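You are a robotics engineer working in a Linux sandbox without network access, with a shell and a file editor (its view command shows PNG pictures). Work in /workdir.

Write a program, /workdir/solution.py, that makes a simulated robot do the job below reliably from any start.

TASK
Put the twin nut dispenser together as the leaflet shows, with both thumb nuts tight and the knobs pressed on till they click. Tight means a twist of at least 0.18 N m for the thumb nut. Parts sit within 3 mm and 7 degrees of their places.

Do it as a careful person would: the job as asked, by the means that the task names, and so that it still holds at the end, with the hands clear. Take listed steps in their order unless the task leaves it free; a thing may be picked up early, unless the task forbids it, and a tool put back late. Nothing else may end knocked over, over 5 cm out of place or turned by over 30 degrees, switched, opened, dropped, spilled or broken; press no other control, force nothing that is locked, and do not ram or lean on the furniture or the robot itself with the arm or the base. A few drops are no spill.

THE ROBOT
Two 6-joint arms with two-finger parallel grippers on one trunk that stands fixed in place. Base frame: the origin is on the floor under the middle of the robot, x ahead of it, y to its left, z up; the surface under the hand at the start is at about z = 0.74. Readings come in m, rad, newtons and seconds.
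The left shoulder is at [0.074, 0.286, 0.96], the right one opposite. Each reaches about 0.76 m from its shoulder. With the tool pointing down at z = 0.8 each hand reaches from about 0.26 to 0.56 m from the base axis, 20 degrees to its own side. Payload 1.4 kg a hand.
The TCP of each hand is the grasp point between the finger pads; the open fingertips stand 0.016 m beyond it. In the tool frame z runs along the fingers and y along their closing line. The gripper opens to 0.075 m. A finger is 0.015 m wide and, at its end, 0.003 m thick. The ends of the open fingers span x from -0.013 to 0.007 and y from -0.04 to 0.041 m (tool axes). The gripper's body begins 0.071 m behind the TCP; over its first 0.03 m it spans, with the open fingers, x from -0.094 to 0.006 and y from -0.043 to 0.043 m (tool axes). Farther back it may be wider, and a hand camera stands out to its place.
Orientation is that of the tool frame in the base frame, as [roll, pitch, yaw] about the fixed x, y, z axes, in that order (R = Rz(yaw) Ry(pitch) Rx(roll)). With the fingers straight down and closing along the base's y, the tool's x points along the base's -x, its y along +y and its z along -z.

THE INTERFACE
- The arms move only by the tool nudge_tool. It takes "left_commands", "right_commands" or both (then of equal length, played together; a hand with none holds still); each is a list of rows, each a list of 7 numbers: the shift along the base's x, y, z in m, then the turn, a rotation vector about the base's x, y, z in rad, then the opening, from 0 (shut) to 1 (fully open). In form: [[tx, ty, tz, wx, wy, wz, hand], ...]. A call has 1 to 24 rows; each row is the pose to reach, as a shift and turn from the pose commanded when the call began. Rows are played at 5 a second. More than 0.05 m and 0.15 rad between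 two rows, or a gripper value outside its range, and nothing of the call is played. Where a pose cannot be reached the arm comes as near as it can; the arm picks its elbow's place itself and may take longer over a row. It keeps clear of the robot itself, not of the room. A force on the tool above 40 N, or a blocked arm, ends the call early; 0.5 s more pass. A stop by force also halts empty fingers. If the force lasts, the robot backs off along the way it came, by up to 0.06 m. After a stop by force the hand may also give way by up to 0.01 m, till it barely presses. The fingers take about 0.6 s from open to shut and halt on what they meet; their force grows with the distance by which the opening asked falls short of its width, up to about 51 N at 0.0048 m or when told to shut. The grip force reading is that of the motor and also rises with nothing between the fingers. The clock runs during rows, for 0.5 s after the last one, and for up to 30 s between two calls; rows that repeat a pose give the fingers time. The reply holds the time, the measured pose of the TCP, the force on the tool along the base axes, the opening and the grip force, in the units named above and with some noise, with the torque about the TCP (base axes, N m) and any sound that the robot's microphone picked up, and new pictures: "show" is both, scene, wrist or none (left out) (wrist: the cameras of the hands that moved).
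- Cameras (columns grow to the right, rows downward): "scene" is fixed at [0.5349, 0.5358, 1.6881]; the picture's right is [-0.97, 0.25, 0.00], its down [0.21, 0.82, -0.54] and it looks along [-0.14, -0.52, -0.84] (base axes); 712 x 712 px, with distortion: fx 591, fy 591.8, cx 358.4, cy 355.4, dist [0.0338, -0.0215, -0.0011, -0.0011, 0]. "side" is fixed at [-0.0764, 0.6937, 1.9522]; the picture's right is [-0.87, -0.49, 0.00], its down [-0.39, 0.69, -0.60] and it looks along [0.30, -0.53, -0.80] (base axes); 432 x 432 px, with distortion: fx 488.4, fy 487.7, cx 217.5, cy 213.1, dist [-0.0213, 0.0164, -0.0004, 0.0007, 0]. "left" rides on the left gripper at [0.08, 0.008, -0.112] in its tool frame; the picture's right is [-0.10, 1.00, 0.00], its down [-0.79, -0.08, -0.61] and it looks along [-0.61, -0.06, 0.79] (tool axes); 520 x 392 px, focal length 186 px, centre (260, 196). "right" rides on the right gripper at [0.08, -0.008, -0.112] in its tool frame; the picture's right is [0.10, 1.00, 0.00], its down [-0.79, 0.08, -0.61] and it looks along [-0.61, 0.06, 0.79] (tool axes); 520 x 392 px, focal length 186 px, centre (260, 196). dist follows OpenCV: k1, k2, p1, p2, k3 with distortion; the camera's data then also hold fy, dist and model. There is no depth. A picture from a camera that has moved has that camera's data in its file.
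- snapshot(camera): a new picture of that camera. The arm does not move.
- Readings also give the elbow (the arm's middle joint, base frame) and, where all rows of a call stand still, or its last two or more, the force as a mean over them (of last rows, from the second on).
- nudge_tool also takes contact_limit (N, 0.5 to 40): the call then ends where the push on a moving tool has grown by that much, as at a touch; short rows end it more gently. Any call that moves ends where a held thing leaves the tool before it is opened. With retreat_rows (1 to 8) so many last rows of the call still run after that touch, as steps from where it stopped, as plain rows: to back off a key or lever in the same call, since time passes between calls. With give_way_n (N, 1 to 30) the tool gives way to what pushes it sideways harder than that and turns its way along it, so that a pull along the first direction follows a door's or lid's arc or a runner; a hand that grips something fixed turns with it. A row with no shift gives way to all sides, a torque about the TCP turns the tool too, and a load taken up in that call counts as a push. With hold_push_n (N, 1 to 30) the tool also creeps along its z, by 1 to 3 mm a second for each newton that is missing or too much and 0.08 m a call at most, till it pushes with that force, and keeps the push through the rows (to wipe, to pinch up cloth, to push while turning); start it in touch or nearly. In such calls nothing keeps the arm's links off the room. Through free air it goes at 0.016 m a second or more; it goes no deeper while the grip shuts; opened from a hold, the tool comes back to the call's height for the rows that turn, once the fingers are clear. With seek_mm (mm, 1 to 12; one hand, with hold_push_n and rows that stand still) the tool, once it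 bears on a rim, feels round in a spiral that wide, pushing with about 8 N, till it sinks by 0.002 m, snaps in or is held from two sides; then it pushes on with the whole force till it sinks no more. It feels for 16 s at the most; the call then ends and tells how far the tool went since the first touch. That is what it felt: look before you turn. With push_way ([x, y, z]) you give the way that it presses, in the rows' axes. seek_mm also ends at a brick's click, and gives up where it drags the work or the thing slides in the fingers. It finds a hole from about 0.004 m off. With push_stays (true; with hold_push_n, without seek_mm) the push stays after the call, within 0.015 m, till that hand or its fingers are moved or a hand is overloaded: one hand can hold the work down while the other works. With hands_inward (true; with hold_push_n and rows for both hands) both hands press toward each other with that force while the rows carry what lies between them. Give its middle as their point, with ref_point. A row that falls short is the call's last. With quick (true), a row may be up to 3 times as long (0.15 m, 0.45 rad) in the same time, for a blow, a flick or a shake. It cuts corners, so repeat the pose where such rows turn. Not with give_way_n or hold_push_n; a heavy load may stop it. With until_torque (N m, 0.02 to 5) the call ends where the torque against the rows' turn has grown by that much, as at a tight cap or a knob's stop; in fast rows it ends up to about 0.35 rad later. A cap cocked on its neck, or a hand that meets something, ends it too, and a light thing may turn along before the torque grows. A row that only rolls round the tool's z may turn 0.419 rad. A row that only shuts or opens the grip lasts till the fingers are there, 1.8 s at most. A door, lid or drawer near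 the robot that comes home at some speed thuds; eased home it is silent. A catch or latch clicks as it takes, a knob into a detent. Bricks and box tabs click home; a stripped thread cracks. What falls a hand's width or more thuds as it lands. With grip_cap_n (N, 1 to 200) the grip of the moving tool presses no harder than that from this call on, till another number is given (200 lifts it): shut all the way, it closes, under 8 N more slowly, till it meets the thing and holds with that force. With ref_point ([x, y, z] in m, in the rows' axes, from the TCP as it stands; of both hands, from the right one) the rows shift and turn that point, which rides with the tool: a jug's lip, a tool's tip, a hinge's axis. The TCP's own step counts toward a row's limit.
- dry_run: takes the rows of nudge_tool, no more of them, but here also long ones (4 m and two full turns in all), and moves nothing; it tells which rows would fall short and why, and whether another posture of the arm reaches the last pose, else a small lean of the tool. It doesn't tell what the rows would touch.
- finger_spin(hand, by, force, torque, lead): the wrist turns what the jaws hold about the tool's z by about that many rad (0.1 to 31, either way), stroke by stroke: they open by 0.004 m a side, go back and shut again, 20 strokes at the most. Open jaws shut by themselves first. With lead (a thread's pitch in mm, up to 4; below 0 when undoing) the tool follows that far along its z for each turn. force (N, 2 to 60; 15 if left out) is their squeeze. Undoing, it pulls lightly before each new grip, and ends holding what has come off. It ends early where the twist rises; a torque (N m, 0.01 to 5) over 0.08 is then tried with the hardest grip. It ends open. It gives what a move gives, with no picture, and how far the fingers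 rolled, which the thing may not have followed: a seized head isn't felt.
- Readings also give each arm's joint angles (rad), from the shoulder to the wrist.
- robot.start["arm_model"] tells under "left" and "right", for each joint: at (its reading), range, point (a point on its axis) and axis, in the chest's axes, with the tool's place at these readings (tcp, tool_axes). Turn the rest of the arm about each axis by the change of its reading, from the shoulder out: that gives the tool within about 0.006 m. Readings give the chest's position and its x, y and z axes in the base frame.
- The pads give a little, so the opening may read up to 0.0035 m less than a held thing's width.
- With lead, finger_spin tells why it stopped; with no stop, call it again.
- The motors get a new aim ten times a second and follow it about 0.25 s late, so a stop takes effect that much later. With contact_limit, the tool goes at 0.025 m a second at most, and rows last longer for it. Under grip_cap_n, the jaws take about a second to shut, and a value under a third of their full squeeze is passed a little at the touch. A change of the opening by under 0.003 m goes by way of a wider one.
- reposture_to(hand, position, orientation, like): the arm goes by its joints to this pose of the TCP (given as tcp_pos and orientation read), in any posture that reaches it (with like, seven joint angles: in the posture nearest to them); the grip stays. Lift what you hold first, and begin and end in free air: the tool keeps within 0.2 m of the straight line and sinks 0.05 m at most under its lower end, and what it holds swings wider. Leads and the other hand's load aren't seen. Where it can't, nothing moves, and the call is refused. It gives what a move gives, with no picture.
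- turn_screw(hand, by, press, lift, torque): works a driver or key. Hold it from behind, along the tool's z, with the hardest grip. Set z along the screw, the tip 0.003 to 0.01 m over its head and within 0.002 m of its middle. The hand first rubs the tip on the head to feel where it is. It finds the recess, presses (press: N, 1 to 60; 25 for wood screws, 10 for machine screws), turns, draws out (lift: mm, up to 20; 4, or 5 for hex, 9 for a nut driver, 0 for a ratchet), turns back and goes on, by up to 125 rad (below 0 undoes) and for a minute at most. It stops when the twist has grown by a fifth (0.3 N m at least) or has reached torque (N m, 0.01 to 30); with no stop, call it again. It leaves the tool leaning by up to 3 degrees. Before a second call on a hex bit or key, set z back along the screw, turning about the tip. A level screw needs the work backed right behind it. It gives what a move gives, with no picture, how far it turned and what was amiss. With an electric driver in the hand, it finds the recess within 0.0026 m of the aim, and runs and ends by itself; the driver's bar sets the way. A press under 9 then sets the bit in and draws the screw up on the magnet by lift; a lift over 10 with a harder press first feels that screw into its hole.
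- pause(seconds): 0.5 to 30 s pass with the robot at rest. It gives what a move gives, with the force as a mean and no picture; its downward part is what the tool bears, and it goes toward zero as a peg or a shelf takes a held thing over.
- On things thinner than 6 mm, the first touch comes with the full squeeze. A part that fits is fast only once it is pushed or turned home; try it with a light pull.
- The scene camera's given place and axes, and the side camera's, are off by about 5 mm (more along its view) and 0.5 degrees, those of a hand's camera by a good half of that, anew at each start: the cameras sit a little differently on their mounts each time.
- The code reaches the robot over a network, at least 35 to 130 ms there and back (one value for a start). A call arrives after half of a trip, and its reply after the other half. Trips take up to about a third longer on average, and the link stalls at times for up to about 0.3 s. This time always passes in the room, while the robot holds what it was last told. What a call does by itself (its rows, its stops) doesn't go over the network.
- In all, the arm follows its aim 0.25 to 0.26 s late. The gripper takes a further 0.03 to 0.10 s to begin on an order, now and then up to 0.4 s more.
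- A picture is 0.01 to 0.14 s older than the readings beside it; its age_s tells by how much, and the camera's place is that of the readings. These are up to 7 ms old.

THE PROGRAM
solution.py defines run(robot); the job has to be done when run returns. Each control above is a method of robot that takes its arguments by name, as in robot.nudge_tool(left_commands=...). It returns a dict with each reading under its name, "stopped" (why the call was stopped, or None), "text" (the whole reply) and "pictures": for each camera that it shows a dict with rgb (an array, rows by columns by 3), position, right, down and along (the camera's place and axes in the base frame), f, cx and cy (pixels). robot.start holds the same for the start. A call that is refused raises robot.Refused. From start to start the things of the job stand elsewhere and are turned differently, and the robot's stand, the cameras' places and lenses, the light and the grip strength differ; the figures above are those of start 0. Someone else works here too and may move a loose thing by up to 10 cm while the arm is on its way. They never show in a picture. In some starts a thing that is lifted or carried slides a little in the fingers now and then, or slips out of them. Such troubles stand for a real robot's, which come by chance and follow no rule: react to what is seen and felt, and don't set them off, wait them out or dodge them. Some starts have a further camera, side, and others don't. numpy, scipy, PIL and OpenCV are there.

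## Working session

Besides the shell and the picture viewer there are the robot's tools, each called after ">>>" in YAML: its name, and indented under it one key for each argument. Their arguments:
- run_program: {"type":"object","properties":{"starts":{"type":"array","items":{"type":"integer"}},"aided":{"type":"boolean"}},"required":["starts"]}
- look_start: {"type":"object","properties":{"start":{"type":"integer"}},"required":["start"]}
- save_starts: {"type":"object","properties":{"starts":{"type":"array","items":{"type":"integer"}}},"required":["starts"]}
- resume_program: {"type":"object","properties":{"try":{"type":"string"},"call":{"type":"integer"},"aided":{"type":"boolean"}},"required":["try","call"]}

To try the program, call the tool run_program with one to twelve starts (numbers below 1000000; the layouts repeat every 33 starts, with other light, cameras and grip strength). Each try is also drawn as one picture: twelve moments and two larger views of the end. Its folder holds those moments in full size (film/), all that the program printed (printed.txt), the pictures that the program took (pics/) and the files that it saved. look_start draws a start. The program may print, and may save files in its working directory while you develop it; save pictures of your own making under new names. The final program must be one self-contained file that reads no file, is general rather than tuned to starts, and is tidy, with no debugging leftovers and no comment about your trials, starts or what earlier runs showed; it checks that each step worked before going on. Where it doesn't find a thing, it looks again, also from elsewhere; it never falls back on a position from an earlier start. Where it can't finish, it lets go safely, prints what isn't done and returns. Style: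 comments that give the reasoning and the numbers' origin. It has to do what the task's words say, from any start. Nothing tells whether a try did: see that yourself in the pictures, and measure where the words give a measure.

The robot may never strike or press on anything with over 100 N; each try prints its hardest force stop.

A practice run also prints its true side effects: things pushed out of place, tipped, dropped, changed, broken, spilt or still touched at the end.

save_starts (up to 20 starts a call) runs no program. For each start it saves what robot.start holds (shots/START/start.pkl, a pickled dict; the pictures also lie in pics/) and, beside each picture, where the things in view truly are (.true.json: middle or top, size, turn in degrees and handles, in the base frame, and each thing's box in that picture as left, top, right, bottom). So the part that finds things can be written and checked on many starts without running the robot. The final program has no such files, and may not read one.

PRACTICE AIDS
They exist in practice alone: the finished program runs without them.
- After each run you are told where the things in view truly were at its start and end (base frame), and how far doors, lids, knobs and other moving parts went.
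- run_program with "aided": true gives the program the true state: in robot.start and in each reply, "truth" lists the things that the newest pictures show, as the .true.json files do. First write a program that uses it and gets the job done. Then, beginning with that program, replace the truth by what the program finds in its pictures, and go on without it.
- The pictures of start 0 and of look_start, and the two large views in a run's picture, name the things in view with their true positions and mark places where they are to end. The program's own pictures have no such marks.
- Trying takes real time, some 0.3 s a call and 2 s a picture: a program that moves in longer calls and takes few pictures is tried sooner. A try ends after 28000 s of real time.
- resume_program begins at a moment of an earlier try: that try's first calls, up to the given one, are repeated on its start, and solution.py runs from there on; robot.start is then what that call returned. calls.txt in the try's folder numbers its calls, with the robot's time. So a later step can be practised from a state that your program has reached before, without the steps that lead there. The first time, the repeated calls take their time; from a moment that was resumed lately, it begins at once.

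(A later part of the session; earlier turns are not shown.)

```bash
cd /workdir; cat src/70_hands.py
```

```text
# ------------------------------------------------------------------ taking and placing parts

# For each part: the squeeze (N); how near (mm, along its x and y) it is brought to its seat before it is let in,
# which is a little under half of what the seat and its chamfers catch; and the rounds of feeling for the seat,
# which are few where that is loose itself.
HANDLING = {STAND: (200,), CUP: (15, 1.0, 1.0, 3), PLATE: (38, 0.8, 0.8, 4), NUT: (30, 0.7, 0.7, 6),
            HOUSING: (25, 1.1, 1.1, 6), WHEEL: (18, 1.4, 0.8, 3), KNOB: (38, 0.8, 0.8, 3), HOPPER: (25, 1.1, 1.1, 4),
            **dict.fromkeys(LIDS, (25, 1.2, 1.2, 3)), **dict.fromkeys(TICKETS, (10, 0.7, 0.9, 4))}
GAP = 4 * MM


class Hands(Eyes):
    def approach(self, arm, body, grip):
        """Brings the open fingers round a part, having seen from just above it that it is still there."""
        def above(margin):
            T = body.pose() @ grip.T
            top = apply(body.pose(), body.kind.mesh.points)[:, 2].max()
            return shifted(T, (max(top - apply(T, (0, 0, 0.016))[2], 0) + margin) * EZ + out)

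        # To the wall of a hopper that lies on its side, one finger has to go in by the opening.
        out = 0.03 * body.pose()[:3, 2] * (body.kind is HOPPER and body.toppled() and grip.width < 5 * MM)
        self.use(arm)
        expected, lost = body.middle(), self.world.missing()
        self.travel(arm, above(0.025), grip.opening, show="wrist")
        quality = self.look(arm.name, body).get(body, 1)
        if quality < (0.25 if body.parent else 0.55 * credit(body.middle(), body.refuted)) and body.kind not in TICKETS:
            self.world.refute(body)
        if self.world.missing() != lost:
            self.world.discover(self.view, 0.55)
            raise Trouble("something has been moved")
        if self.world.review(self.view, body) or norm(body.middle() - expected) > 0.02:
            raise Trouble("the %s lies otherwise than it seemed" % body.kind.name)
        goal = body.pose() @ grip.T
        for _ in range(2):
            self.line(arm, above(0.008))
            self.steer(arm, above(0.008), np.eye(4), spread((3, 2.5, 4), 4), tries=2)
            self.line(arm, shifted(goal, out), goal)
            self.steer(arm, goal, np.eye(4), spread((2, 3, 1.8), 3), tries=3)
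            if norm((goal - arm.pose())[:3, 3]) < 8 * MM:
                return
        self.withdraw(arm)
        self.world.stir(body)
        arm.astray = True
        raise Trouble("the fingers do not get round the " + body.kind.name)

    def shut(self, arm, body, grip, harder=0):
        self.fingers(arm, 0, grip_cap_n=HANDLING[body.kind][0] + harder)
        if abs(arm.width - grip.width) > min(4 * MM, 0.6 * grip.width):
            self.world.stir(body)
            if not body.parent or arm.width < 0.3 * grip.width and body.kind not in TICKETS:
                self.world.refute(body)
            raise Trouble("the fingers missed the " + body.kind.name)

    def pick(self, arm, body, grip):
        self.approach(arm, body, grip)
        self.shut(arm, body, grip, 0.6 * HANDLING[body.kind][0] * (body.toppled() and body.kind in (HOPPER, HOUSING)))
        body.source = body.parent and Seat(body.kind, body.parent, body.local, 10)
        self.world.take(arm, body, grip)
        # A hard grip flings what slips from it, so a light part is carried with little more than it needs.
        light = body.kind not in (PLATE, HOPPER) and not body.toppled() and not body.source
        self.line(arm, shifted(arm.pose(), 0.035 * (body.source.pose()[:3, 2] if body.source else EZ)), show="wrist",
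                  **({"grip_cap_n": 11} if light else {}))
        self.watch(arm, 0.2)

    def watch(self, arm, slide, *others):
        """Looks at the held part, which may have slid a little."""
        self.world.stir(arm.held, slide)
        return self.look(arm.name, arm.held, *others).get(arm.held, 1)

    def let_go(self, arm, opening):
        """Opens the fingers once the arm has stopped pushing."""
        arm.held, arm.load = None, np.zeros(6)
        self.play(arm, [arm.q + arm.sag] * 2, [0, opening])

    def put_down(self, arm, pose):
        body = arm.held
        self.travel(arm, shifted(pose, 0.025 * EZ) @ inverse(body.local), show="wrist")
        self.watch(arm, 0.3)
        self.line(arm, shifted(pose, -3 * MM * EZ) @ inverse(body.local), speed=0.25, free=False)
        place = shifted(pose, (body.pose() - pose)[:3, 3] * (1, 1, 0))
        self.let_go(arm, arm.grip.ajar)
        self.world.lay(body, place, 3, 3)
        body.trust = self.world.SURE
        self.withdraw(arm, show="wrist")
        if self.look(arm.name, body).get(body, 1) < 0.4:
            self.world.mislay(body)

    def draw(self, arm, body, pose, drag):
        """Sets the hopper in the hand over a body, at this pose, and draws the body over the table with it."""
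        hopper, expected = arm.held, body.middle()
        self.travel(arm, shifted(pose, 0.035 * EZ) @ inverse(hopper.local), show="wrist")
        self.watch(arm, 0.3, body)
        pose = shifted(pose, (body.middle() - expected) * (1, 1, 0))
        for shift in 0.028 * EZ, *np.linspace(0 * drag, drag, 2 + int(norm(drag) / 0.04)):
            self.line(arm, shifted(pose, shift) @ inverse(hopper.local), speed=0.3)
            self.steer(arm, shifted(pose, shift), hopper.local, spread((3, 3, 2), 3), tries=2)
        # The body trails at the hopper's wall.
        self.world.lay(body, shifted(body.pose(), drag * (1 - 0.015 / norm(drag))), 12, 0)
        self.line(arm, shifted(arm.pose(), 0.045 * EZ))

    @staticmethod
    def aim(arm, seat, height):
        """The tool's pose that holds its part this far out of the seat."""
        return seat.pose() @ frame(height * EZ) @ inverse(arm.held.local)

    @staticmethod
    def stroke(arm):
        """The joints' turns that take the held part a metre along its z. A joint that moves stops a little off its
        aim and spoils what it has been steered to, so as few take part as keep the stroke fairly straight.
        Upward, the shoulder does it alone."""
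        pose = arm.held.pose()
        J, weights = arm.steering(pose), np.array([1, 1, 30, 0.05, 0.05, 0.05])

        def plan(joints):
            A = J[:, joints] * weights[:, None]
            turn = np.linalg.solve(A.T @ A + 1e-4 * np.eye(len(joints)), A[2]) @ np.eye(6)[joints]
            turn /= (J @ turn)[2]
            scatter = (J[:2] - np.outer(J[:2] @ turn, J[2]))[:, joints] * SCATTER[joints]
            return norm(np.r_[scatter.ravel(), 2 * MM * J[:2] @ turn, 0.3 * MM * J[3:5] @ turn]), turn

        return min(map(plan, [[1]] if pose[2, 2] > 0.7 else SUBSETS), key=lambda entry: entry[0])[1]

    def line_up(self, arm, seat, stroke, aside):
        """Brings the held part to just before its seat, by eye, and gives the point that it is aimed at. One camera
        judges distance worst, so after a miss the part is brought aside (mm) along the line of sight."""
        kind = seat.kind
        x, y = HANDLING[kind][1:3]
        size = kind.radius / MM
        slack = spread((x, y, 1.8), np.array([min(1.5 / size, 0.035)] * 2 + [1.2 * y / size if kind.period else 0.3]) / DEG)
        sight = apply(inverse(seat.pose()), self.world.cameras[arm.name].pose()[:3, 3]) * (1, 1, 0)
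        mouth = frame(seat.entry * EZ + aside * MM * sight / norm(sight))
        self.line(arm, self.aim(arm, seat, seat.entry + GAP + 2 * MM), speed=0.3, grip_cap_n=HANDLING[kind][0])
        self.steer(arm, seat.pose() @ mouth, arm.held.local, 2 * slack, stroke, GAP, 2)
        for _ in range(3):
            self.watch(arm, 0.12, seat.parent)
            if self.steer(arm, seat.pose() @ mouth, arm.held.local, slack, stroke, GAP, 6) < 4 * MM:
                break
        return mouth[:2, 3]

    def rub(self, arm, seat, aim, depth, rounds, push=2.5):
        """Drags the held part round the aim in a widening spiral, with a light push (N), till it has sunk to this depth.
        After 6 rounds the spiral is 4 mm wide. A part with corners is also twisted to and fro."""
        J, stroke, t = arm.steering(arm.held.pose()), self.stroke(arm), np.arange(10 * rounds)[:, None]
        give = J / STIFFNESS
        turns = np.linalg.solve(give[:3] @ J[:3].T, give[:3])[:2]
        size, out, ahead = 0.15 + t / 70, np.c_[np.cos(0.8 * t), np.sin(0.8 * t)], np.c_[-np.sin(0.8 * t), np.cos(0.8 * t)]
        path = arm.q + (4 * MM * size * out + aim - seat.offset(arm.held)[:2]) @ turns
        # The commands lead by the joints' friction and the rim's. Joints that stand still are made ready to go down.
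        lead = np.clip(2 * ahead @ turns - 0.6 * np.sign(stroke) * (abs(stroke) > 0.7), -1, 1) * arm.band * (0.7 + 0.6 * size)
        loads = 0.6 * push * size * ahead @ give[:2] - push * give[2] + 0.2 * np.sin(1.9 * t) * give[5] * (seat.kind.period > 0)
        for commands in np.split(path + arm.sag + lead + loads, rounds):
            if seat.offset(arm.held)[2] > depth:
                self.play(arm, commands)
        return seat.offset(arm.held)[2] <= depth

    def enter(self, arm, seat, stroke, aim):
        """Lets the part into the mouth of its seat, and feels for it if the part comes down on the rim."""
        if norm(seat.offset(arm.held)[:2] - aim) > 6 * MM:
            return False
        self.follow(arm, [arm.q + stroke * (seat.entry - seat.offset(arm.held)[2] - 6 * MM)], 0.12, free=False)
        depth = max(seat.entry - 3.5 * MM, seat.offset(arm.held)[2] - 3 * MM)
        return self.rub(arm, seat, aim, depth, HANDLING[seat.kind][3])

    def sink(self, arm, seat):
        """Takes a part that has entered to the bottom of its seat."""
        for shake in False, True:
            if shake:
                self.rub(arm, seat, (0, 0), MM, 2, 3.5)
            self.line(arm, self.aim(arm, seat, -3 * MM), speed=0.25, free=False, show="wrist")
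            quality = self.watch(arm, 0.3, seat.parent)
            offset = seat.offset(arm.held)
            if offset[2] < 3 * MM:
                break
        # What is this far in and upright will drop the rest of the way.
        return (-4 * MM < offset[2] < max(3 * MM, seat.entry - 0.014) and norm(offset[:2]) < 4.5 * MM
                and seat.tilt(arm.held) < 12 * DEG and quality > 0.35)

    def press(self, arm, seat, aim):
        """Slides a knob along its shaft and presses till it clicks; from about 9 N on the stand would tip.
        The wheel has 3 mm of play behind it, so a knob that stops far short of that has met the shaft's end."""
        home = self.aim(arm, seat, -3 * MM)
        self.line(arm, home, speed=0.15, free=False)
        if not self.rub(arm, seat, aim, 2 * MM, HANDLING[KNOB][3]):
            return False
        # The knob only takes when it is square to the shaft, so it is rocked (degrees) as the push (N) grows.
        for push, *rock in (1.5, 0, 0), (3, 0, 0), (3, 3, 0), (3, -3, 0), (3, 0, 3), (3, 0, -3), (5, 0, 0):
            if "snap" in self.heard:
                break
            # The shaft is 26 mm over the plate and its end 69 mm before the housing's back edge, so a level push
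            # would tip the housing. It has to slope down by more than that ratio.
            J, up = arm.steering(arm.held.pose())[:3], seat.pose()[2, :3]
            arm.load = -push * (EZ + 0.5 * up) @ J / STIFFNESS
            goal = home @ arm.held.local @ turned(np.r_[rock, 0] * DEG) @ inverse(arm.held.local)
            self.line(arm, goal, speed=0.15, free=False)
        arm.load = np.zeros(6)
        return "snap" in self.heard

    def insert(self, arm, seat):
        body, arm.target, self.heard = arm.held, seat, ""
        self.travel(arm, self.aim(arm, seat, seat.entry + HOVER), show="wrist")
        self.watch(arm, 0.25, seat.parent)
        for aside in 0, 1.5, -1.5, 0, 3, -3:
            if not self.world.stand.trust:
                raise Trouble("the stand has been moved")
            stroke = self.stroke(arm)
            aim = self.line_up(arm, seat, stroke, aside)
            if self.enter(arm, seat, stroke, aim) and (self.press(arm, seat, aim) if seat.kind is KNOB else self.sink(arm, seat)):
                break
            out = seat.entry + 0.012 - seat.offset(body)[2]
            self.line(arm, shifted(arm.pose(), out * seat.pose()[:3, 2]), speed=0.3, show="wrist")
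            self.world.stir(seat.parent, 0.2)
            self.watch(arm, 0.6, seat.parent)
        else:
            raise Trouble("the %s does not go in" % seat.kind.name)
        self.leave(arm, seat)

    def leave(self, arm, seat):
        """Lets go of a part at its seat, and sees that it sits there."""
        body, loose, fell = arm.held, (2, 8, 2) if seat.kind is WHEEL else 2, not arm.holds() or "thud" in self.heard
        self.let_go(arm, arm.grip.ajar)
        body.parent, body.local = seat.parent, seat.local
        self.world.belief.forget(body, spread(1.5, loose))
        self.withdraw(arm, show="both")
        quality = self.look(arm.name, body).get(body, 1)
        best, least = max(quality, self.look("scene").get(body, 0)), 0.7 if fell else 0.5
        if best < least:
            self.park(arm)
            best = max(best, self.look("scene", body).get(body, 0), self.look(arm.name, body).get(body, 0))
        offset = seat.offset(body)
        if best < least:
            self.world.mislay(body)
            raise Trouble("the %s is not in its seat" % body.kind.name)
        askew = offset[2] > 3.5 * MM or norm(offset[:2]) > 4.5 * MM or seat.tilt(body) > 7 * DEG
        if askew and quality > 0.6 and seat.kind is not KNOB:
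            raise Trouble("the %s sits askew" % body.kind.name)
        self.world.belief.impose(body, seat.pose(), spread((1.2, 1.2, 0.4), np.multiply(loose, (0.5, 0.7, 1))), seat.pose())

    def sweep(self, nut):
        """The arm, grip and stretch of yaws that turn a nut the farthest in one stroke, clockwise from above."""
        best, yaws = (0.5,), -np.arange(48) * 15 * DEG
        for arm in self.world.arms.values():
            room = Room(self.world, arm, [nut], other_arm=False)
            for grip in GRIPS[NUT]:
                poses = nut.pose() @ hinge(2, yaws) @ grip.T
                costs = np.tile(posture_cost(room, poses[:24], [0 * EZ, 0.035 * EZ], grip.opening), 2)
                onward = (costs[1:] < 2.5) & (abs(np.diff(arm.solve(poses)[0], axis=0)).max(1) < 0.5)
                for first in np.flatnonzero(costs[:24] < 2.5):
                    steps = np.argmin(np.r_[onward[first:first + 14], False])
                    worth = steps - grip.tilt / 12 - costs[first:first + steps + 1].mean()
                    if steps > 1 and worth + 9 > best[0]:
                        best = worth + 9, arm, grip, yaws[first], steps * 15 * DEG
        if len(best) == 1:
            raise Trouble("no room to turn the thumb nut")
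        return best[1:]

    def swing(self, arm, nut, grip, start, end, speed, rise=0.0):
        """Commands that take the tool round a nut from one yaw to another, in an arch that rises so high."""
        turns = hinge(2, np.linspace(start, end, 15))
        turns[1:-1, 2, 3] = rise
        path = self.paced(arm, arm.solve(nut.pose() @ turns @ grip.T)[0], speed)
        return self.led(arm, [*path, path[-1]])

    def tighten(self, nut, bottom):
        """Screws a nut down its 6 turns of 1 mm, till the twist is 0.25 N m more than the joints' friction shows.
        The pads slip on its knurl at 0.2 to 0.6 N m, which is too little to turn the stand or strip the thread.

        Slipping pads soon roll off the nut, so the last turns go bit by bit, and the twist is read after each."""
        arm, grip, first, span = self.sweep(nut)
        self.world.belief.attach(nut, nut.parent, nut.pose() @ hinge(2, first))
        self.approach(arm, nut, grip)
        left, twists, slips = bottom.offset(nut)[2] / MM, [], 0
        # In an arm that is stretched out, fast joints read as a large force.
        pace = 1 - 0.25 * ramp(grip.tilt, 24, 42)
        while True:
            # After a slip, the pads press harder and stop at another place of the knurl.
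            self.shut(arm, nut, grip, 3 * min(slips, 3))
            near, width = slips or left - span / (2 * np.pi) < 0.5, arm.width
            yaws = np.linspace((20, 28, 13)[slips % 3] * DEG, span, int(span / (45 * DEG)) + 1) if near else [span]
            for start, end in zip([0, *yaws], yaws):
                self.play(arm, self.swing(arm, nut, grip, -start, -end, 1.6 if near else 2.1), quick=True)
                left -= (end - start) / (2 * np.pi)
                twists.append(self.reply[arm.name + "_moment"][2])
                if twists[-1] > 0.19 or arm.width < width - 1.8 * MM:
                    slips += 1
                    break
            nut.local[2, 3] = bottom.local[2, 3] + max(left, 0) * MM
            tight = twists[-1] > 0.25 + np.clip(np.median(twists), 0.06, 0.11)
            if tight or left < -2.5 or slips > 15:
                break
            self.play(arm, [arm.command, *self.swing(arm, nut, grip, -end, 0, 2.7 * pace, 4 * MM)], grip.opening, quick=True)
            self.steer(arm, nut.pose() @ grip.T, np.eye(4), spread((2.5, 3, 2.2), 4), tries=2)
        self.let_go(arm, grip.opening)
        self.world.stir(self.world.stand, 0.15)
        self.world.belief.loosen(nut, spread((0, 0, 2), 0))
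        self.withdraw(arm, show="both")
        self.look(arm.name, self.world.stand)
        return tight

    def grasp_for(self, poses):
        """The arm and grip that can follow the stand through the most of these poses, and through how many."""
        stand, best = self.world.stand, (-np.inf, None, None, 0)
        for arm in self.world.arms.values():
            room = Room(self.world, arm, [b for b in self.world.bodies if b.root() is stand], other_arm=False)
            for grip in GRIPS[STAND]:
                costs = posture_cost(room, poses @ grip.T, [0 * EZ, 0.045 * EZ], grip.opening)
                smooth = abs(np.diff(arm.solve(poses @ grip.T)[0], axis=0)).max(1) < 0.4
                count = np.argmin(np.r_[(costs < 2) & np.r_[True, smooth], False])
                if count > 1 and count - abs(grip.tilt) / 6 - costs[:count].mean() > best[0]:
                    best = count - abs(grip.tilt) / 6 - costs[:count].mean(), arm, grip, count
        if not best[1]:
            raise Trouble("no grip can turn the stand")
        return best[1:]

    def twirl(self, poses):
        """Slides the stand through as many of these poses as one grip allows. It weighs over 2 kg, too much to carry,
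        so the hand takes 12 N of that off the table and leads by the friction that is left."""
        stand, flat = self.world.stand, [0, 1, 5]
        arm, grip, count = self.grasp_for(poses)
        self.approach(arm, stand, grip)
        self.shut(arm, stand, grip)
        hold = inverse(stand.pose()) @ arm.pose()
        wrench = np.array([0, 0, 12, 0, 0, np.sign(difference(poses[1], poses[0])[5])], float)
        for piece in np.array_split(poses[1:count], count // 2):
            path, J = arm.solve(piece @ hold)[0], arm.steering(frame(stand.pose()[:3, 3]))
            arm.load = wrench @ J / STIFFNESS
            self.follow(arm, path, 0.6, free=False)
            wrench[flat] += 0.6 * np.linalg.solve(J[flat] / STIFFNESS @ J[flat].T, J[flat] @ (path[-1] - arm.q))
            pose = arm.pose() @ inverse(hold)
            self.world.lay(stand, planar(*pose[:2, 3], TABLE, yaw_of(pose)), 6, 5)
        self.play(arm, np.linspace(arm.command, arm.q + arm.sag, 5))
        self.let_go(arm, grip.opening)
        self.withdraw(arm, show="both")
        self.look(arm.name, stand)
        self.look("scene", stand)
```

```bash
cd /workdir; cat src/80_job.py
```

```text
# ------------------------------------------------------------------ the job

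# The radius that the stand sweeps as it turns.
SWEPT = 0.152


class Job(Hands):
    def __init__(self, robot):
        super().__init__(robot, World(robot.start))
        # Holds that have been tried, parts that have been put down on the way, and those sought in vain.
        self.shunned, self.detours, self.sought = [], [], []
        self.tight, self.turns = [], 0

        def pair(kinds, x, y, z, entry):
            return [Seat(kind, self.world.stand, at(s * x, y, z), entry) for s, kind in zip((-1, 1), kinds)]

        # The seats, step by step as the leaflet has them. Left is at -x. A nut slides on as far as its thread.
        wheels, hoppers = pair([WHEEL] * 2, STATION, 0, 124.2, 31), pair([HOPPER] * 2, STATION, 0, 130, 8)
        self.steps = [
            pair([CUP] * 2, STATION, 0, DECK, 7),
            [Seat(PLATE, self.world.stand, at(0, 0, POST_TOP), STUD_TOP - POST_TOP)],
            pair([NUT] * 2, STUD, 0, STUD_TOP - 6, 6),
            pair([HOUSING] * 2, STATION, 0, PLATE_TOP - 23, 23),
            wheels,
            [Seat(KNOB, seat, at(0, -32, 0) @ hinge(0, np.pi / 2), 12.7) for seat in wheels],
            hoppers,
            [Seat(kind, seat, at(0, 0, 100), 8) for kind, seat in zip((RED_LID, GREEN_LID), hoppers)],
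            pair(TICKETS, STATION, -57, DECK, 10)]
        self.seats = sum(self.steps, [])
        # A ticket cannot be taken up from the table, so it changes hands in a slot or in the rack.
        self.pockets = self.steps[-1] + [Seat(b.kind, b.parent, b.local, 10) for b in self.world.kit if b.kind in TICKETS]

    def loose(self, *kinds):
        return [b for b in self.world.bodies if b.kind in kinds and all(seat.body is not b for seat in self.seats)]

    def lying(self):
        """The parts that are still on the table."""
        return [body for body in self.loose(*{seat.kind for seat in self.seats}) if not body.parent]

    def unfilled(self, steps):
        return [(seat.kind, seat.pose()) for seats in steps for seat in seats if not seat.body]

    def match(self, seats):
        """Plans for the parts and their seats, the best first: twins go where the two of them get most easily.
        The harder ticket goes first, while the other's slot is free to help."""
        plans = {body: Carriage(self.world, body, self.shunned) for seat in seats for body in self.loose(seat.kind)}
        costs = {(body, seat): min(plans[body].direct(seat), 6 + 9 * np.isinf(plans[body].taking).all())
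                 for seat in seats for body in self.loose(seat.kind)}

        def total(pair):
            others = sum(cost for (b, s), cost in costs.items() if b is not pair[0] and s is not pair[1])
            return (0.99 if pair[0].kind in TICKETS else 1.01) * costs[pair] + others

        return [(plans[body], seat) for body, seat in sorted(costs, key=total)]

    def fetch(self, body, arm, grip, here):
        self.world.belief.attach(body, body.parent, here)
        self.shunned.append((body, arm, grip))
        self.pick(arm, body, grip)

    def carry(self, body, arm, grip, here, there, seat):
        self.fetch(body, arm, grip, here)
        if seat.parent:
            seat.local = inverse(seat.parent.pose()) @ there
            self.insert(arm, seat)
        else:
            self.put_down(arm, there)

    def put_away(self, arm):
        """Empties a hand: a ticket goes back where it came from, anything else to the nearest good place."""
        body = arm.held
        if body.kind in TICKETS and body.source:
            return self.insert(arm, body.source)
        plan = Carriage(self.world, body, grips=[arm.grip])
        k = plan.holds.index((arm, arm.grip))
        costs, poses = min(map(plan.costs, plan.stations(toppled=body.fallen)),
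                           key=lambda table: table[0][k] + norm((table[1][k] - body.pose())[:3, 3]))
        self.put_down(arm, poses[k])

    def set_aside(self, body, taboo=None):
        """Takes a part to a free place, from which it can be fetched even when the dispenser is whole."""
        plan = Carriage(self.world, body, self.shunned).suppose(extra=self.unfilled(self.steps))
        stations = plan.stations(taboo)
        cost, *leg = plan.first_leg(stations) if stations and self.detours.count(body) < 3 else [np.inf]
        if np.isfinite(cost):
            self.carry(body, *leg)
            self.detours.append(body)
        return np.isfinite(cost)

    def foresee(self):
        """Sets aside a part that the growing dispenser would shut in. Tells whether there was one."""
        for k, seats in enumerate(self.steps):
            gone = self.loose(*{seat.kind for seat in sum(self.steps[:k], [])})
            for body in self.loose(*{seat.kind for seat in seats}):
                if not body.parent and norm(body.middle() - self.world.stand.middle()) < 0.3:
                    plan = Carriage(self.world, body)
                    later = plan.suppose(gone, self.unfilled(self.steps[:k + 1])).ease(plan.place)
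                    if later > max(2.5, plan.taking.min() + 1) and self.set_aside(body):
                        return True
        return False

    def unblock(self, plan, seat):
        """Sets aside a part that is in the hand's way to another one, or to its seat. Tells whether there was one."""
        for place in plan.place, seat:
            cost, point = plan.suppose().ease(place), place.pose()[:3, 3]
            for body in self.lying() if cost > 3.5 else ():
                if (body is not plan.body and norm(body.middle() - point) < 0.3
                        and plan.suppose([body]).ease(place) < min(cost, 12) - 2 and self.set_aside(body, (point, 0.2))):
                    return True
        plan.suppose()
        return False

    def rake(self, body):
        """One move toward getting at a low part that lies out of reach: an open hopper is set over it (over a lid's
        handle) and draws it nearer. Tells whether there was a way."""
        world, plan, pose = self.world, Carriage(self.world, body), body.pose()
        foot = TABLE + (0.018 if body.kind in LIDS else 0.006)

        def passes(kind, start, drag):
            # The shapes are raised a little, so that the table does not count.
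            points = apply(shifted(start, 0.008 * EZ), skin(kind))
            return plan.rooms[0].distance(points + np.linspace(0, 1, 12)[:, None, None] * drag).min() > 0.007

        drags = [length * T[:3, 0] for length in (0.07, 0.12, 0.17, 0.23) for T in hinge(2, np.arange(48) * 7.5 * DEG)]
        ends = sorted((plan.ease(Seat(body.kind, None, shifted(pose, drag * 0.85))) + 8 * norm(drag), k)
                      for k, drag in enumerate(drags) if passes(body.kind, pose, drag))
        hoods = [planar(*body.middle()[:2], foot, yaw) for yaw in np.arange(9) * 20 * DEG]
        goals = [Seat(HOPPER, None, hood, drag=drags[k]) for cost, k in ends if cost < 5 for hood in hoods
                 if passes(HOPPER, hood, drags[k])][:30]
        legs = [(hopper, *Carriage(world, hopper, self.shunned, GRIPS[HOPPER] + RAKE_GRIPS).first_leg(goals, 3))
                for hopper in self.lying() if hopper.kind is HOPPER and goals]
        hopper, cost, arm, grip, here, there, seat = min(legs, key=lambda leg: leg[1], default=[np.inf] * 7)
        if np.isinf(cost):
            return False
        self.detours.append(body)
        if seat.drag is None:
            self.carry(hopper, arm, grip, here, there, seat)
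        else:
            self.fetch(hopper, arm, grip, here)
            self.draw(arm, body, there, seat.drag)
            self.put_away(arm)
            body.trust = 0
        return True

    def clear_round(self, body):
        """Sets aside the nearest part that may be in a rake's way. Tells whether there was one."""
        place = body.middle()
        others = sorted((b for b in self.lying() if b is not body), key=lambda b: norm(b.middle() - place))
        return any(self.set_aside(b, (place, 0.2)) for b in others if norm(b.middle() - place) < 0.2)

    def gather(self):
        """Rakes in a part that hardly any grip reaches, even with the other loose parts gone. Tells whether it did."""
        for body in self.lying():
            if body.kind in (NUT, KNOB, *LIDS) and self.detours.count(body) < 5:
                plan = Carriage(self.world, body)
                if plan.taking.min() > 5.5 and plan.suppose(self.lying()).ease(plan.place) > 5.5:
                    if self.rake(body) or np.isinf(plan.taking).all() and self.clear_round(body):
                        return True
        return False

    def advance(self, seats):
        """Carries one part one leg of its way."""
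        world = self.world
        # All that may be in the way is looked for, but only what is needed now has to be found.
        others = [body for body in world.missing() if body not in self.sought]
        self.locate(others, needed=False)
        self.sought += [body for body in others if not body.trust]
        self.locate([world.stand] + [body for body in world.kit if body.kind in [seat.kind for seat in seats]])
        if self.foresee() or self.gather():
            return
        for plan, seat in self.match(seats):
            body = plan.body
            if self.unblock(plan, seat):
                return
            cost, *leg = plan.first_leg([seat], 3 + 2 * self.detours.count(body), self.pockets * (body.kind in TICKETS))
            if np.isfinite(cost):
                self.carry(body, *leg)
                if leg[-1] is seat:
                    seat.body = body
                else:
                    self.detours.append(body)
                return
        raise Trouble("no grip takes the %s to its place" % seats[0].kind.name)

    def face_front(self):
        """One move toward a stand that faces the robot: it turns round the nearest point that has room for that."""
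        world = self.world
        self.turns += 1
        self.locate([world.stand])
        pose = world.stand.pose()
        turn, here = wrap(-np.pi / 2 - yaw_of(pose)), pose[:2, 3]
        grid = here + np.mgrid[-0.1:0.045:0.01, -0.08:0.085:0.01].reshape(2, -1).T
        free = {b: KDTree(apply(b.pose(), skin(b.kind))[:, :2]).query(grid)[0] - SWEPT for b in world.bodies
                if not b.parent and b is not world.stand}
        cost = np.linalg.norm(grid - here, axis=1) / 0.03 + 30 * ramp(grid[:, 0] - world.table[0], 0.13, 0.08)
        # Far from the arms, a hand has to lean over and cannot turn far.
        cost += 6 * ramp(np.min([np.linalg.norm(grid - arm.foot[:2], axis=1) for arm in world.arms.values()], 0), 0.46, 0.6)
        cost += sum((30 if body.kind in SCENERY else 3) * ramp(room, 0.022, 0) for body, room in free.items())
        for body, room in free.items():
            if room[cost.argmin()] < 0.008 and body.kind not in SCENERY and self.set_aside(body, (grid[cost.argmin()], SWEPT + 0.02)):
                return
        turns = np.linspace(0, turn, 2 + int(abs(turn) / (8 * DEG)))
        places = here + np.outer(ramp(abs(turns), 0, 22 * DEG), grid[cost.argmin()] - here)
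        self.twirl(np.array([planar(*place, TABLE, yaw_of(pose) + t) for place, t in zip(places, turns)]))

    def screw(self, seat):
        nut = seat.body
        bottom = Seat(NUT, seat.parent, shifted(seat.local, -6 * MM * EZ))
        self.locate([self.world.stand])
        tight, height = self.tighten(nut, bottom), bottom.offset(nut)[2]
        if height > 4.5 * MM:
            seat.body = None
            raise Trouble("the thumb nut has not caught its thread")
        if not tight or height > 2.5 * MM:
            raise Trouble("the thumb nut is not tight")
        self.tight.append(seat)
        seat.local = bottom.local
        self.world.belief.impose(nut, bottom.pose(), spread(0.3, (0.5, 0.5, np.inf)), bottom.pose())

    def recover(self):
        """After a mishap: empties the hands and takes them clear."""
        for arm in self.world.arms.values():
            body, seat, arm.load = arm.held, arm.target, np.zeros(6)
            if body and not arm.holds() and seat and norm(seat.offset(body)[:2]) < 0.012:
                # It may have dropped into its seat; if so, it is taken from there and put in properly.
                self.leave(arm, seat)
            elif body and not arm.holds():
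                arm.held = None
                self.world.mislay(body)
                self.fingers(arm, arm.grip.opening)
            elif not body and arm.opening == 0:
                self.let_go(arm, min(arm.width + 0.016, OPEN))
                self.withdraw(arm)
            if arm.astray:
                self.travel(arm, polar(arm, *PARK))
                self.regain(arm)
            if arm.held:
                self.put_away(arm)
        for seat in self.seats:
            if seat.body and not seat.body.parent:
                seat.body = None

    def undone(self):
        return [seat for seat in self.seats if not seat.body or (seat.kind is NUT and seat not in self.tight)]

    def proceed(self):
        """Makes the next move in the leaflet's order."""
        undone = self.undone()
        seats = next([seat for seat in step if seat in undone] for step in self.steps if undone[0] in step)
        screwed = [seat for seat in seats if seat.body]
        # Knobs and tickets go on from the front, so the stand has to face the robot. The plate gives a hold
        # to turn it by until the housings cover it.
        askew = abs(wrap(yaw_of(self.world.stand.pose()) + np.pi / 2)) > (12 if self.turns else 45) * DEG
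        if screwed:
            self.screw(screwed[0])
        elif seats[0].kind is HOUSING and len(seats) == 2 and askew and self.turns < 14:
            self.face_front()
        else:
            self.advance(seats)

    def assemble(self):
        """Goes on, clearing up after each mishap, for as long as that gets the work further."""
        self.survey()
        least, patience, last = np.inf, 0, Trouble("the parts do not get to their places")
        while self.undone():
            if len(self.undone()) < least:
                least, patience = len(self.undone()), 30
            if patience <= 0:
                raise last
            try:
                self.recover()
                self.proceed()
                patience -= 1
            except Trouble as trouble:
                last, patience = trouble, patience - 3

    def finish(self):
        """Leaves the hands empty and clear of the work."""
        for _ in range(4):
            try:
                self.recover()
                return self.park(*self.world.arms.values())
            except Trouble as trouble:
                print("While clearing up: %s." % trouble)


def run(robot):
    cv2.setNumThreads(1)
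    job = Job(robot)
    try:
        job.assemble()
        print("The dispenser is put together.")
    except Trouble as trouble:
        print("Not finished: %s. Still to do: %s." % (trouble, ", ".join(seat.kind.name for seat in job.undone())))
    job.finish()
```

```bash
cd /workdir; cat src/25_arm.py; cat dev/ed.py
```

```text
# ------------------------------------------------------------------ what is known, and how well

class Node:
    """Something with a pose that the pictures can correct. Its errors fill one slot of the shared covariance."""

    slot, trust = slice(0, 0), 1.0

    def motion(self):
        """How the node moves (about the base's origin) with each of the estimated errors."""
        J = self.parent.motion() if self.parent else np.zeros((6, Belief.SIZE))
        J[:, self.slot] += adjoint(self.pose())[:, :self.slot.stop - self.slot.start]
        return J

    def __init__(self, local, parent=None):
        self.local, self.parent = local, parent

    def pose(self):
        return self.parent.pose() @ self.local if self.parent else self.local

    def correct(self, step):
        self.local = self.local @ stepped(step)

    def root(self):
        return self.parent.root() if self.parent else self


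class Body(Node):
    """A thing on the table. trust tells how well the latest pictures bore it out; at 0 its place is not known."""

    def __init__(self, kind, local, parent=None):
        super().__init__(local, parent)
        self.kind, self.trust, self.fallen = kind, 0.0, False
        # The seat that it was last taken from, and the places where it was sought in vain.
        self.source, self.refuted = None, []

    def middle(self):
        return apply(self.pose(), self.kind.middle)

    def shape(self):
        return self.kind.mesh, self.pose()

    def toppled(self):
        return not self.parent and self.local[2, 2] < 0.9


class Belief:
    """One Kalman filter over the arms' errors, the cameras' mounts and the parts' poses."""

    SIZE = 2 * 21 + 6 * (4 + 20)

    def __init__(self):
        self.P = np.zeros((self.SIZE, self.SIZE))
        self.nodes = []

    def add(self, node, sd):
        start = self.nodes[-1].slot.stop if self.nodes else 0
        node.slot = slice(start, start + len(sd))
        self.nodes.append(node)
        self.loosen(node, sd)
        return node

    def forget(self, node, sd, about=None):
        self.P[node.slot], self.P[:, node.slot] = 0, 0
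        self.loosen(node, sd, about)

    def loosen(self, node, sd, about=None):
        """Adds doubt: sd is given in the node's own axes, or in those of the pose about."""
        root = np.diag(sd) if about is None else adjoint(inverse(node.pose()) @ about) * sd
        self.P[node.slot, node.slot] += root @ root.T

    def correct(self, change):
        for node in self.nodes:
            node.correct(change[node.slot])

    def attach(self, body, parent, pose):
        """From now on the body, at this pose, moves with this parent (None: the table)."""
        F = np.eye(self.SIZE)
        F[body.slot] = adjoint(inverse(pose)) @ (body.motion() - (parent.motion() if parent else 0))
        self.P = F @ self.P @ F.T
        body.parent, body.local = parent, inverse(parent.pose()) @ pose if parent else pose

    def impose(self, body, pose, sd, about):
        """Takes in that the body has this pose on its parent; sd is infinite where that is not known."""
        rows = adjoint(inverse(about) @ body.pose()) / sd[:, None]
        miss = step_of(inverse(about) @ pose @ inverse(body.pose()) @ about) / sd
        H = np.zeros_like(self.P)
        H[body.slot, body.slot] = rows.T @ rows
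        self.P = self.narrowed(H)
        self.correct(self.P[:, body.slot] @ rows.T @ miss)

    def narrowed(self, information):
        P = np.linalg.solve(np.eye(self.SIZE) + self.P @ information, self.P)
        return (P + P.T) / 2


# ------------------------------------------------------------------ the arms
# Lengths and joint ranges are those of robot.start["arm_model"]; the left arm mirrors the right.

LIMITS = np.array([[-2.583, 3.019], [-1.536, 2.059], [0.035, 3.054], [-1.536, 1.536], [0.035, 3.107], [-2.059, 2.059]])
UPPER, FORE, CRANK, WRIST = 0.264, 0.245, 0.06, 0.074
DOWN = turned(np.pi * EY)
FLANGE = at(-44, 0, -166.3) @ DOWN
OPEN = 0.075
# The middle of the fingertips' pads.
PINCH = at(-1, 0, 7)
# Measured on this robot, joint by joint: how far the command has to lead (rad) before friction lets the joint
# follow, how far from its aim the joint then comes to rest, and its torque (N m) for each rad that it trails.
BAND = np.array([7, 17, 12, 12, 10, 8]) * 1e-3
SCATTER = np.array([2.5, 4, 6, 3, 2.5, 2]) * 1e-3
STIFFNESS = np.array([80, 80, 80, 10, 10, 10])
# A finger as the hand's camera shows it, in mm: z, x of its far edge, y of its inner and outer face.
FIN = [(-66, -85, 3.5, 26.5), (-50, -63, 3, 24), (-25, -42, 2, 14.3), (-12, -29, 1, 7.7), (-4, -21, 0.3, 6.2),
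       (6, -13, 0.1, 4.1), (14.4, -4, 0, 2.5)]
FINGERS = [Kind("finger", [loft(BLACK, *[rectangle(6.2 - x, y1 - y0, z, (6.2 + x) / 2, s * (y0 + y1) / 2)
                                         for z, x, y0, y1 in FIN]),
                           block(VAGUE, -96, 9, *sorted((0, s * 32)), -82, -62)]) for s in (1, -1)]
# Boxes round the upper arm, forearm, wrist and hand, to tell what they hide in a picture.
HIDING = {1: Mesh(block(VAGUE, -50, 50, -55, 55, -50, 310)), 2: Mesh(block(VAGUE, -50, 290, -48, 48, -20, 110)),
          3: Mesh(block(VAGUE, -50, 105, -50, 50, -115, 45)),
          5: Mesh(block(VAGUE, -96, 10, -48, 48, -108, -66), block(VAGUE, -84, -4, -40, 40, -175, -100))}
CAMERA_CASE = Mesh(block(VAGUE, 0, 102, -26, 26, -145, -92))
# Balls (x, y, z, radius) that fill the same links of the left arm and one finger, to keep them clear of the room.
# The links' are 5 mm too thick, since they are placed less exactly than the fingers.
BALLS = {
    2: [(x, 0, 60, 47) for x in (0, 60, 120, 180, 245)],
    3: [(0, 0, -50, 47), (62, 0, -74, 47)],
    5: [(x, y, -87, 22) for x in (-10, -44, -78) for y in (-28, 0, 28)]
    + [(-44, 0, -122, 41), (-44, 0, -160, 41), (85, 8, -118, 21), (55, 6, -122, 13), (25, 4, -125, 13)]}
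FIN_BALLS = np.array([(x, (y0 + y1) / 2, z, (y1 - y0) / 2) for z, far, y0, y1 in [*FIN, (-38, -53, 2.5, 19)]
                      for x in np.linspace(far + (y1 - y0) / 2, 6.2 - (y1 - y0) / 2, 3)]) * MM
# The robot's own deck, pole and the arms' feet, in the base frame.
TRUNK = np.array([(-82, 163, -433, 433, 798, 862), (-100, 0, -50, 50, 862, 1700),
                  (15, 105, 255, 345, 862, 950), (15, 105, -345, -255, 862, 950)])
TRUNK_SHAPE = Mesh(*[block(VAGUE, *box) for box in TRUNK]), np.eye(4)


def links(side, q):
    """Frames of the six links for joint angles q (or a stack of them); the last is the tool's."""
    q = np.moveaxis(q, -1, 0)
    frames = [hinge(2, side * q[0], (0.06, -0.3 * side, 0.96))]
    for joint in (hinge(1, q[1], (0.02, 0, 0)), hinge(1, q[2] - np.pi / 2, (0, 0, UPPER)),
                  hinge(1, q[3] - np.pi / 2, (FORE, 0, CRANK)), hinge(0, side * (np.pi / 2 - q[4]), (0, 0, -WRIST)),
                  hinge(2, -side * q[5]) @ FLANGE):
        frames.append(frames[-1] @ joint)
    return frames


def angles(side, T):
    """Joint angles for tool poses T, and the length that the arm has to spare (below 0: out of reach)."""
    T = T @ inverse(FLANGE)
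    x, y, z = np.moveaxis(T[..., :3, 3] - (0.06, -0.3 * side, 0.96), -1, 0)
    azimuth = np.arctan2(y, x)
    T = hinge(2, -azimuth) @ T
    pitch, lean = np.arctan2(T[..., 0, 2], T[..., 2, 2]), -np.arcsin(np.clip(T[..., 1, 2], -1, 1))
    T = hinge(0, -lean) @ hinge(1, -pitch) @ T
    out, up = np.hypot(x, y) + WRIST * np.sin(pitch) - 0.02, z + WRIST * np.cos(pitch)
    far, fore = np.hypot(out, up), np.hypot(FORE, CRANK)
    shoulder = np.arctan2(out, up) - np.arccos(np.clip((UPPER ** 2 + far ** 2 - fore ** 2) / (2 * UPPER * far), -1, 1))
    elbow = np.arccos(np.clip((far ** 2 - UPPER ** 2 - fore ** 2) / (2 * UPPER * fore), -1, 1)) + np.arctan2(CRANK, FORE)
    q = [side * azimuth, shoulder, elbow, wrap(pitch - shoulder - elbow + np.pi), np.pi / 2 - side * lean,
         -side * np.arctan2(T[..., 1, 0], T[..., 0, 0])]
    return np.stack(q, -1), UPPER + fore - far


def levers(q):
    """How strongly the arm's weight bends the shoulder, elbow and wrist."""
    fore = q[..., 1] + q[..., 2] - np.pi / 2
    hand = -0.12 * np.sin(fore + q[..., 3] - np.pi / 2)
    reach = FORE * np.cos(fore) + CRANK * np.sin(fore)
    zero = np.zeros_like(hand)
    return np.stack([zero, UPPER * np.sin(q[..., 1]) + 0.6 * reach + 0.3 * hand, reach + 0.6 * hand, hand, zero, zero], -1)


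class Arm(Node):
    """Where an arm truly is for its readings: its foot, its joints' zeros and their bending are estimated,
    and a last small error at the tool (the wobble) that fades as the arm moves on."""

    PRIOR = np.r_[spread(10, 0.8), np.array([2, 2, 2, 3.5, 2.5, 2.5]) * DEG, [0.06] * 3, np.zeros(6)]
    WOBBLE = spread(0.9, 0.3)

    def __init__(self, name, reply):
        self.name, self.side = name, 1 if name == "right" else -1
        # The part in the hand, how it is held, the seat that it goes to, and how well it fitted the last picture.
        self.parent, self.held, self.grip, self.target, self.fitted = None, None, None, None, 0
        self.foot = np.array([0.06, -0.3 * self.side, 0.96])
        self.errors = np.zeros(21)
        self.read(reply)
        self.command, self.opening, self.load = self.q.copy(), min(self.width, OPEN), np.zeros(6)
        # Rows are steps from the commanded pose, which is not told: after a stop the arm is astray from it.
        self.astray = False
        # How far each joint hangs off its command and how far friction makes it trail, with their covariance.
        self.sag, self.band = np.zeros(6), BAND.copy()
        self.doubt = [np.eye(2) * (0.2 * band) ** 2 for band in BAND]

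    def read(self, reply):
        self.told = frame(reply[self.name + "_tcp_pos"],
                          Rotation.from_euler("xyz", reply[self.name + "_orientation"]).as_matrix())
        # The tool's pose is given with more digits than the joints' angles are.
        self.q = angles(self.side, self.told)[0]
        self.width, self.squeeze = reply[self.name + "_width"], reply[self.name + "_grasp_force"]

    def holds(self):
        return self.width > 0.4 * self.grip.width and self.squeeze > 2

    def correct(self, step):
        self.errors = self.errors + step

    def base(self):
        return shifted(stepped(self.errors[:6]), self.foot) @ frame(-self.foot)

    def bent(self, q):
        return self.errors[6:12] + levers(q) * np.r_[0, self.errors[12:15], 0, 0]

    def frames(self, q):
        base = self.base()
        frames = [base @ link for link in links(self.side, q + self.bent(q))]
        return frames[:5] + [frames[5] @ stepped(self.errors[15:])]

    def tool(self, q):
        return self.frames(q)[5]

    def pose(self):
        return self.tool(self.q)

    def solve(self, T):
        """The readings at which the tool truly is at T, and the reach to spare."""
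        true, spare = angles(self.side, inverse(self.base()) @ T @ inverse(stepped(self.errors[15:])))
        return true - self.bent(true - self.bent(true)), spare

    def screws(self, q):
        """The motion about the base's origin for a turn of each joint."""
        frames = self.frames(q)
        frames[5] = frames[5] @ inverse(FLANGE)
        signs = self.side, 1, 1, 1, -self.side, -self.side
        return np.array([s * adjoint(T)[:, 3 + axis] for T, axis, s in zip(frames, (2, 1, 1, 1, 0, 2), signs)]).T

    def steering(self, pose):
        """How a pose that rides on the tool moves, in its own axes, for a turn of each joint."""
        return adjoint(inverse(pose)) @ self.screws(self.q)

    def motion(self):
        screws = self.screws(self.q)
        J = np.zeros((6, Belief.SIZE))
        J[:, self.slot] = np.c_[adjoint(frame(self.foot)), screws, (screws * levers(self.q))[:, 1:4], adjoint(self.pose())]
        return J

    def fingers(self):
        return [Body(kind, frame(s * self.width / 2 * EY), self) for kind, s in zip(FINGERS, (1, -1))]

    def shapes(self, own_camera):
        frames = self.frames(self.q)
        return ([(mesh, frames[k]) for k, mesh in HIDING.items()] + [finger.shape() for finger in self.fingers()]
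                + [(CAMERA_CASE, frames[5])] * (not own_camera))

    def balls(self, q, width):
        """Centres and radii of the balls that fill the arm; the fingers' come last."""
        frames = self.frames(q)
        groups = [(frames[k], np.array(balls) * (1, -self.side, 1, 1) * MM) for k, balls in BALLS.items()]
        groups += [(frames[5], (FIN_BALLS + (0, width / 2, 0, 0)) * (1, s, 1, 1)) for s in (1, -1)]
        return (np.concatenate([apply(T, balls[:, :3]) for T, balls in groups], -2),
                np.concatenate([balls[:, 3] for _, balls in groups]))
import sys
def sub(f,*pairs):
    p='/workdir/'+(f if '/' in f else __import__('glob').glob('/workdir/src/%s*'%f)[0][9:]); s=open(p).read()
    for a,b in zip(pairs[::2],pairs[1::2]):
        assert s.count(a)==1,(f,s.count(a),a[:70]); s=s.replace(a,b)
    open(p,'w').write(s)
def cut(f,a,b,new):
    """replace from the line starting a up to (not including) b"""
    p='/workdir/'+(f if '/' in f else __import__('glob').glob('/workdir/src/%s*'%f)[0][9:]); s=open(p).read()
    assert s.count(a)==1,(f,s.count(a),a); i=s.index(a); j=s.index(b,i+len(a)) if b else len(s)
    open(p,'w').write(s[:i]+new+s[j:])
```

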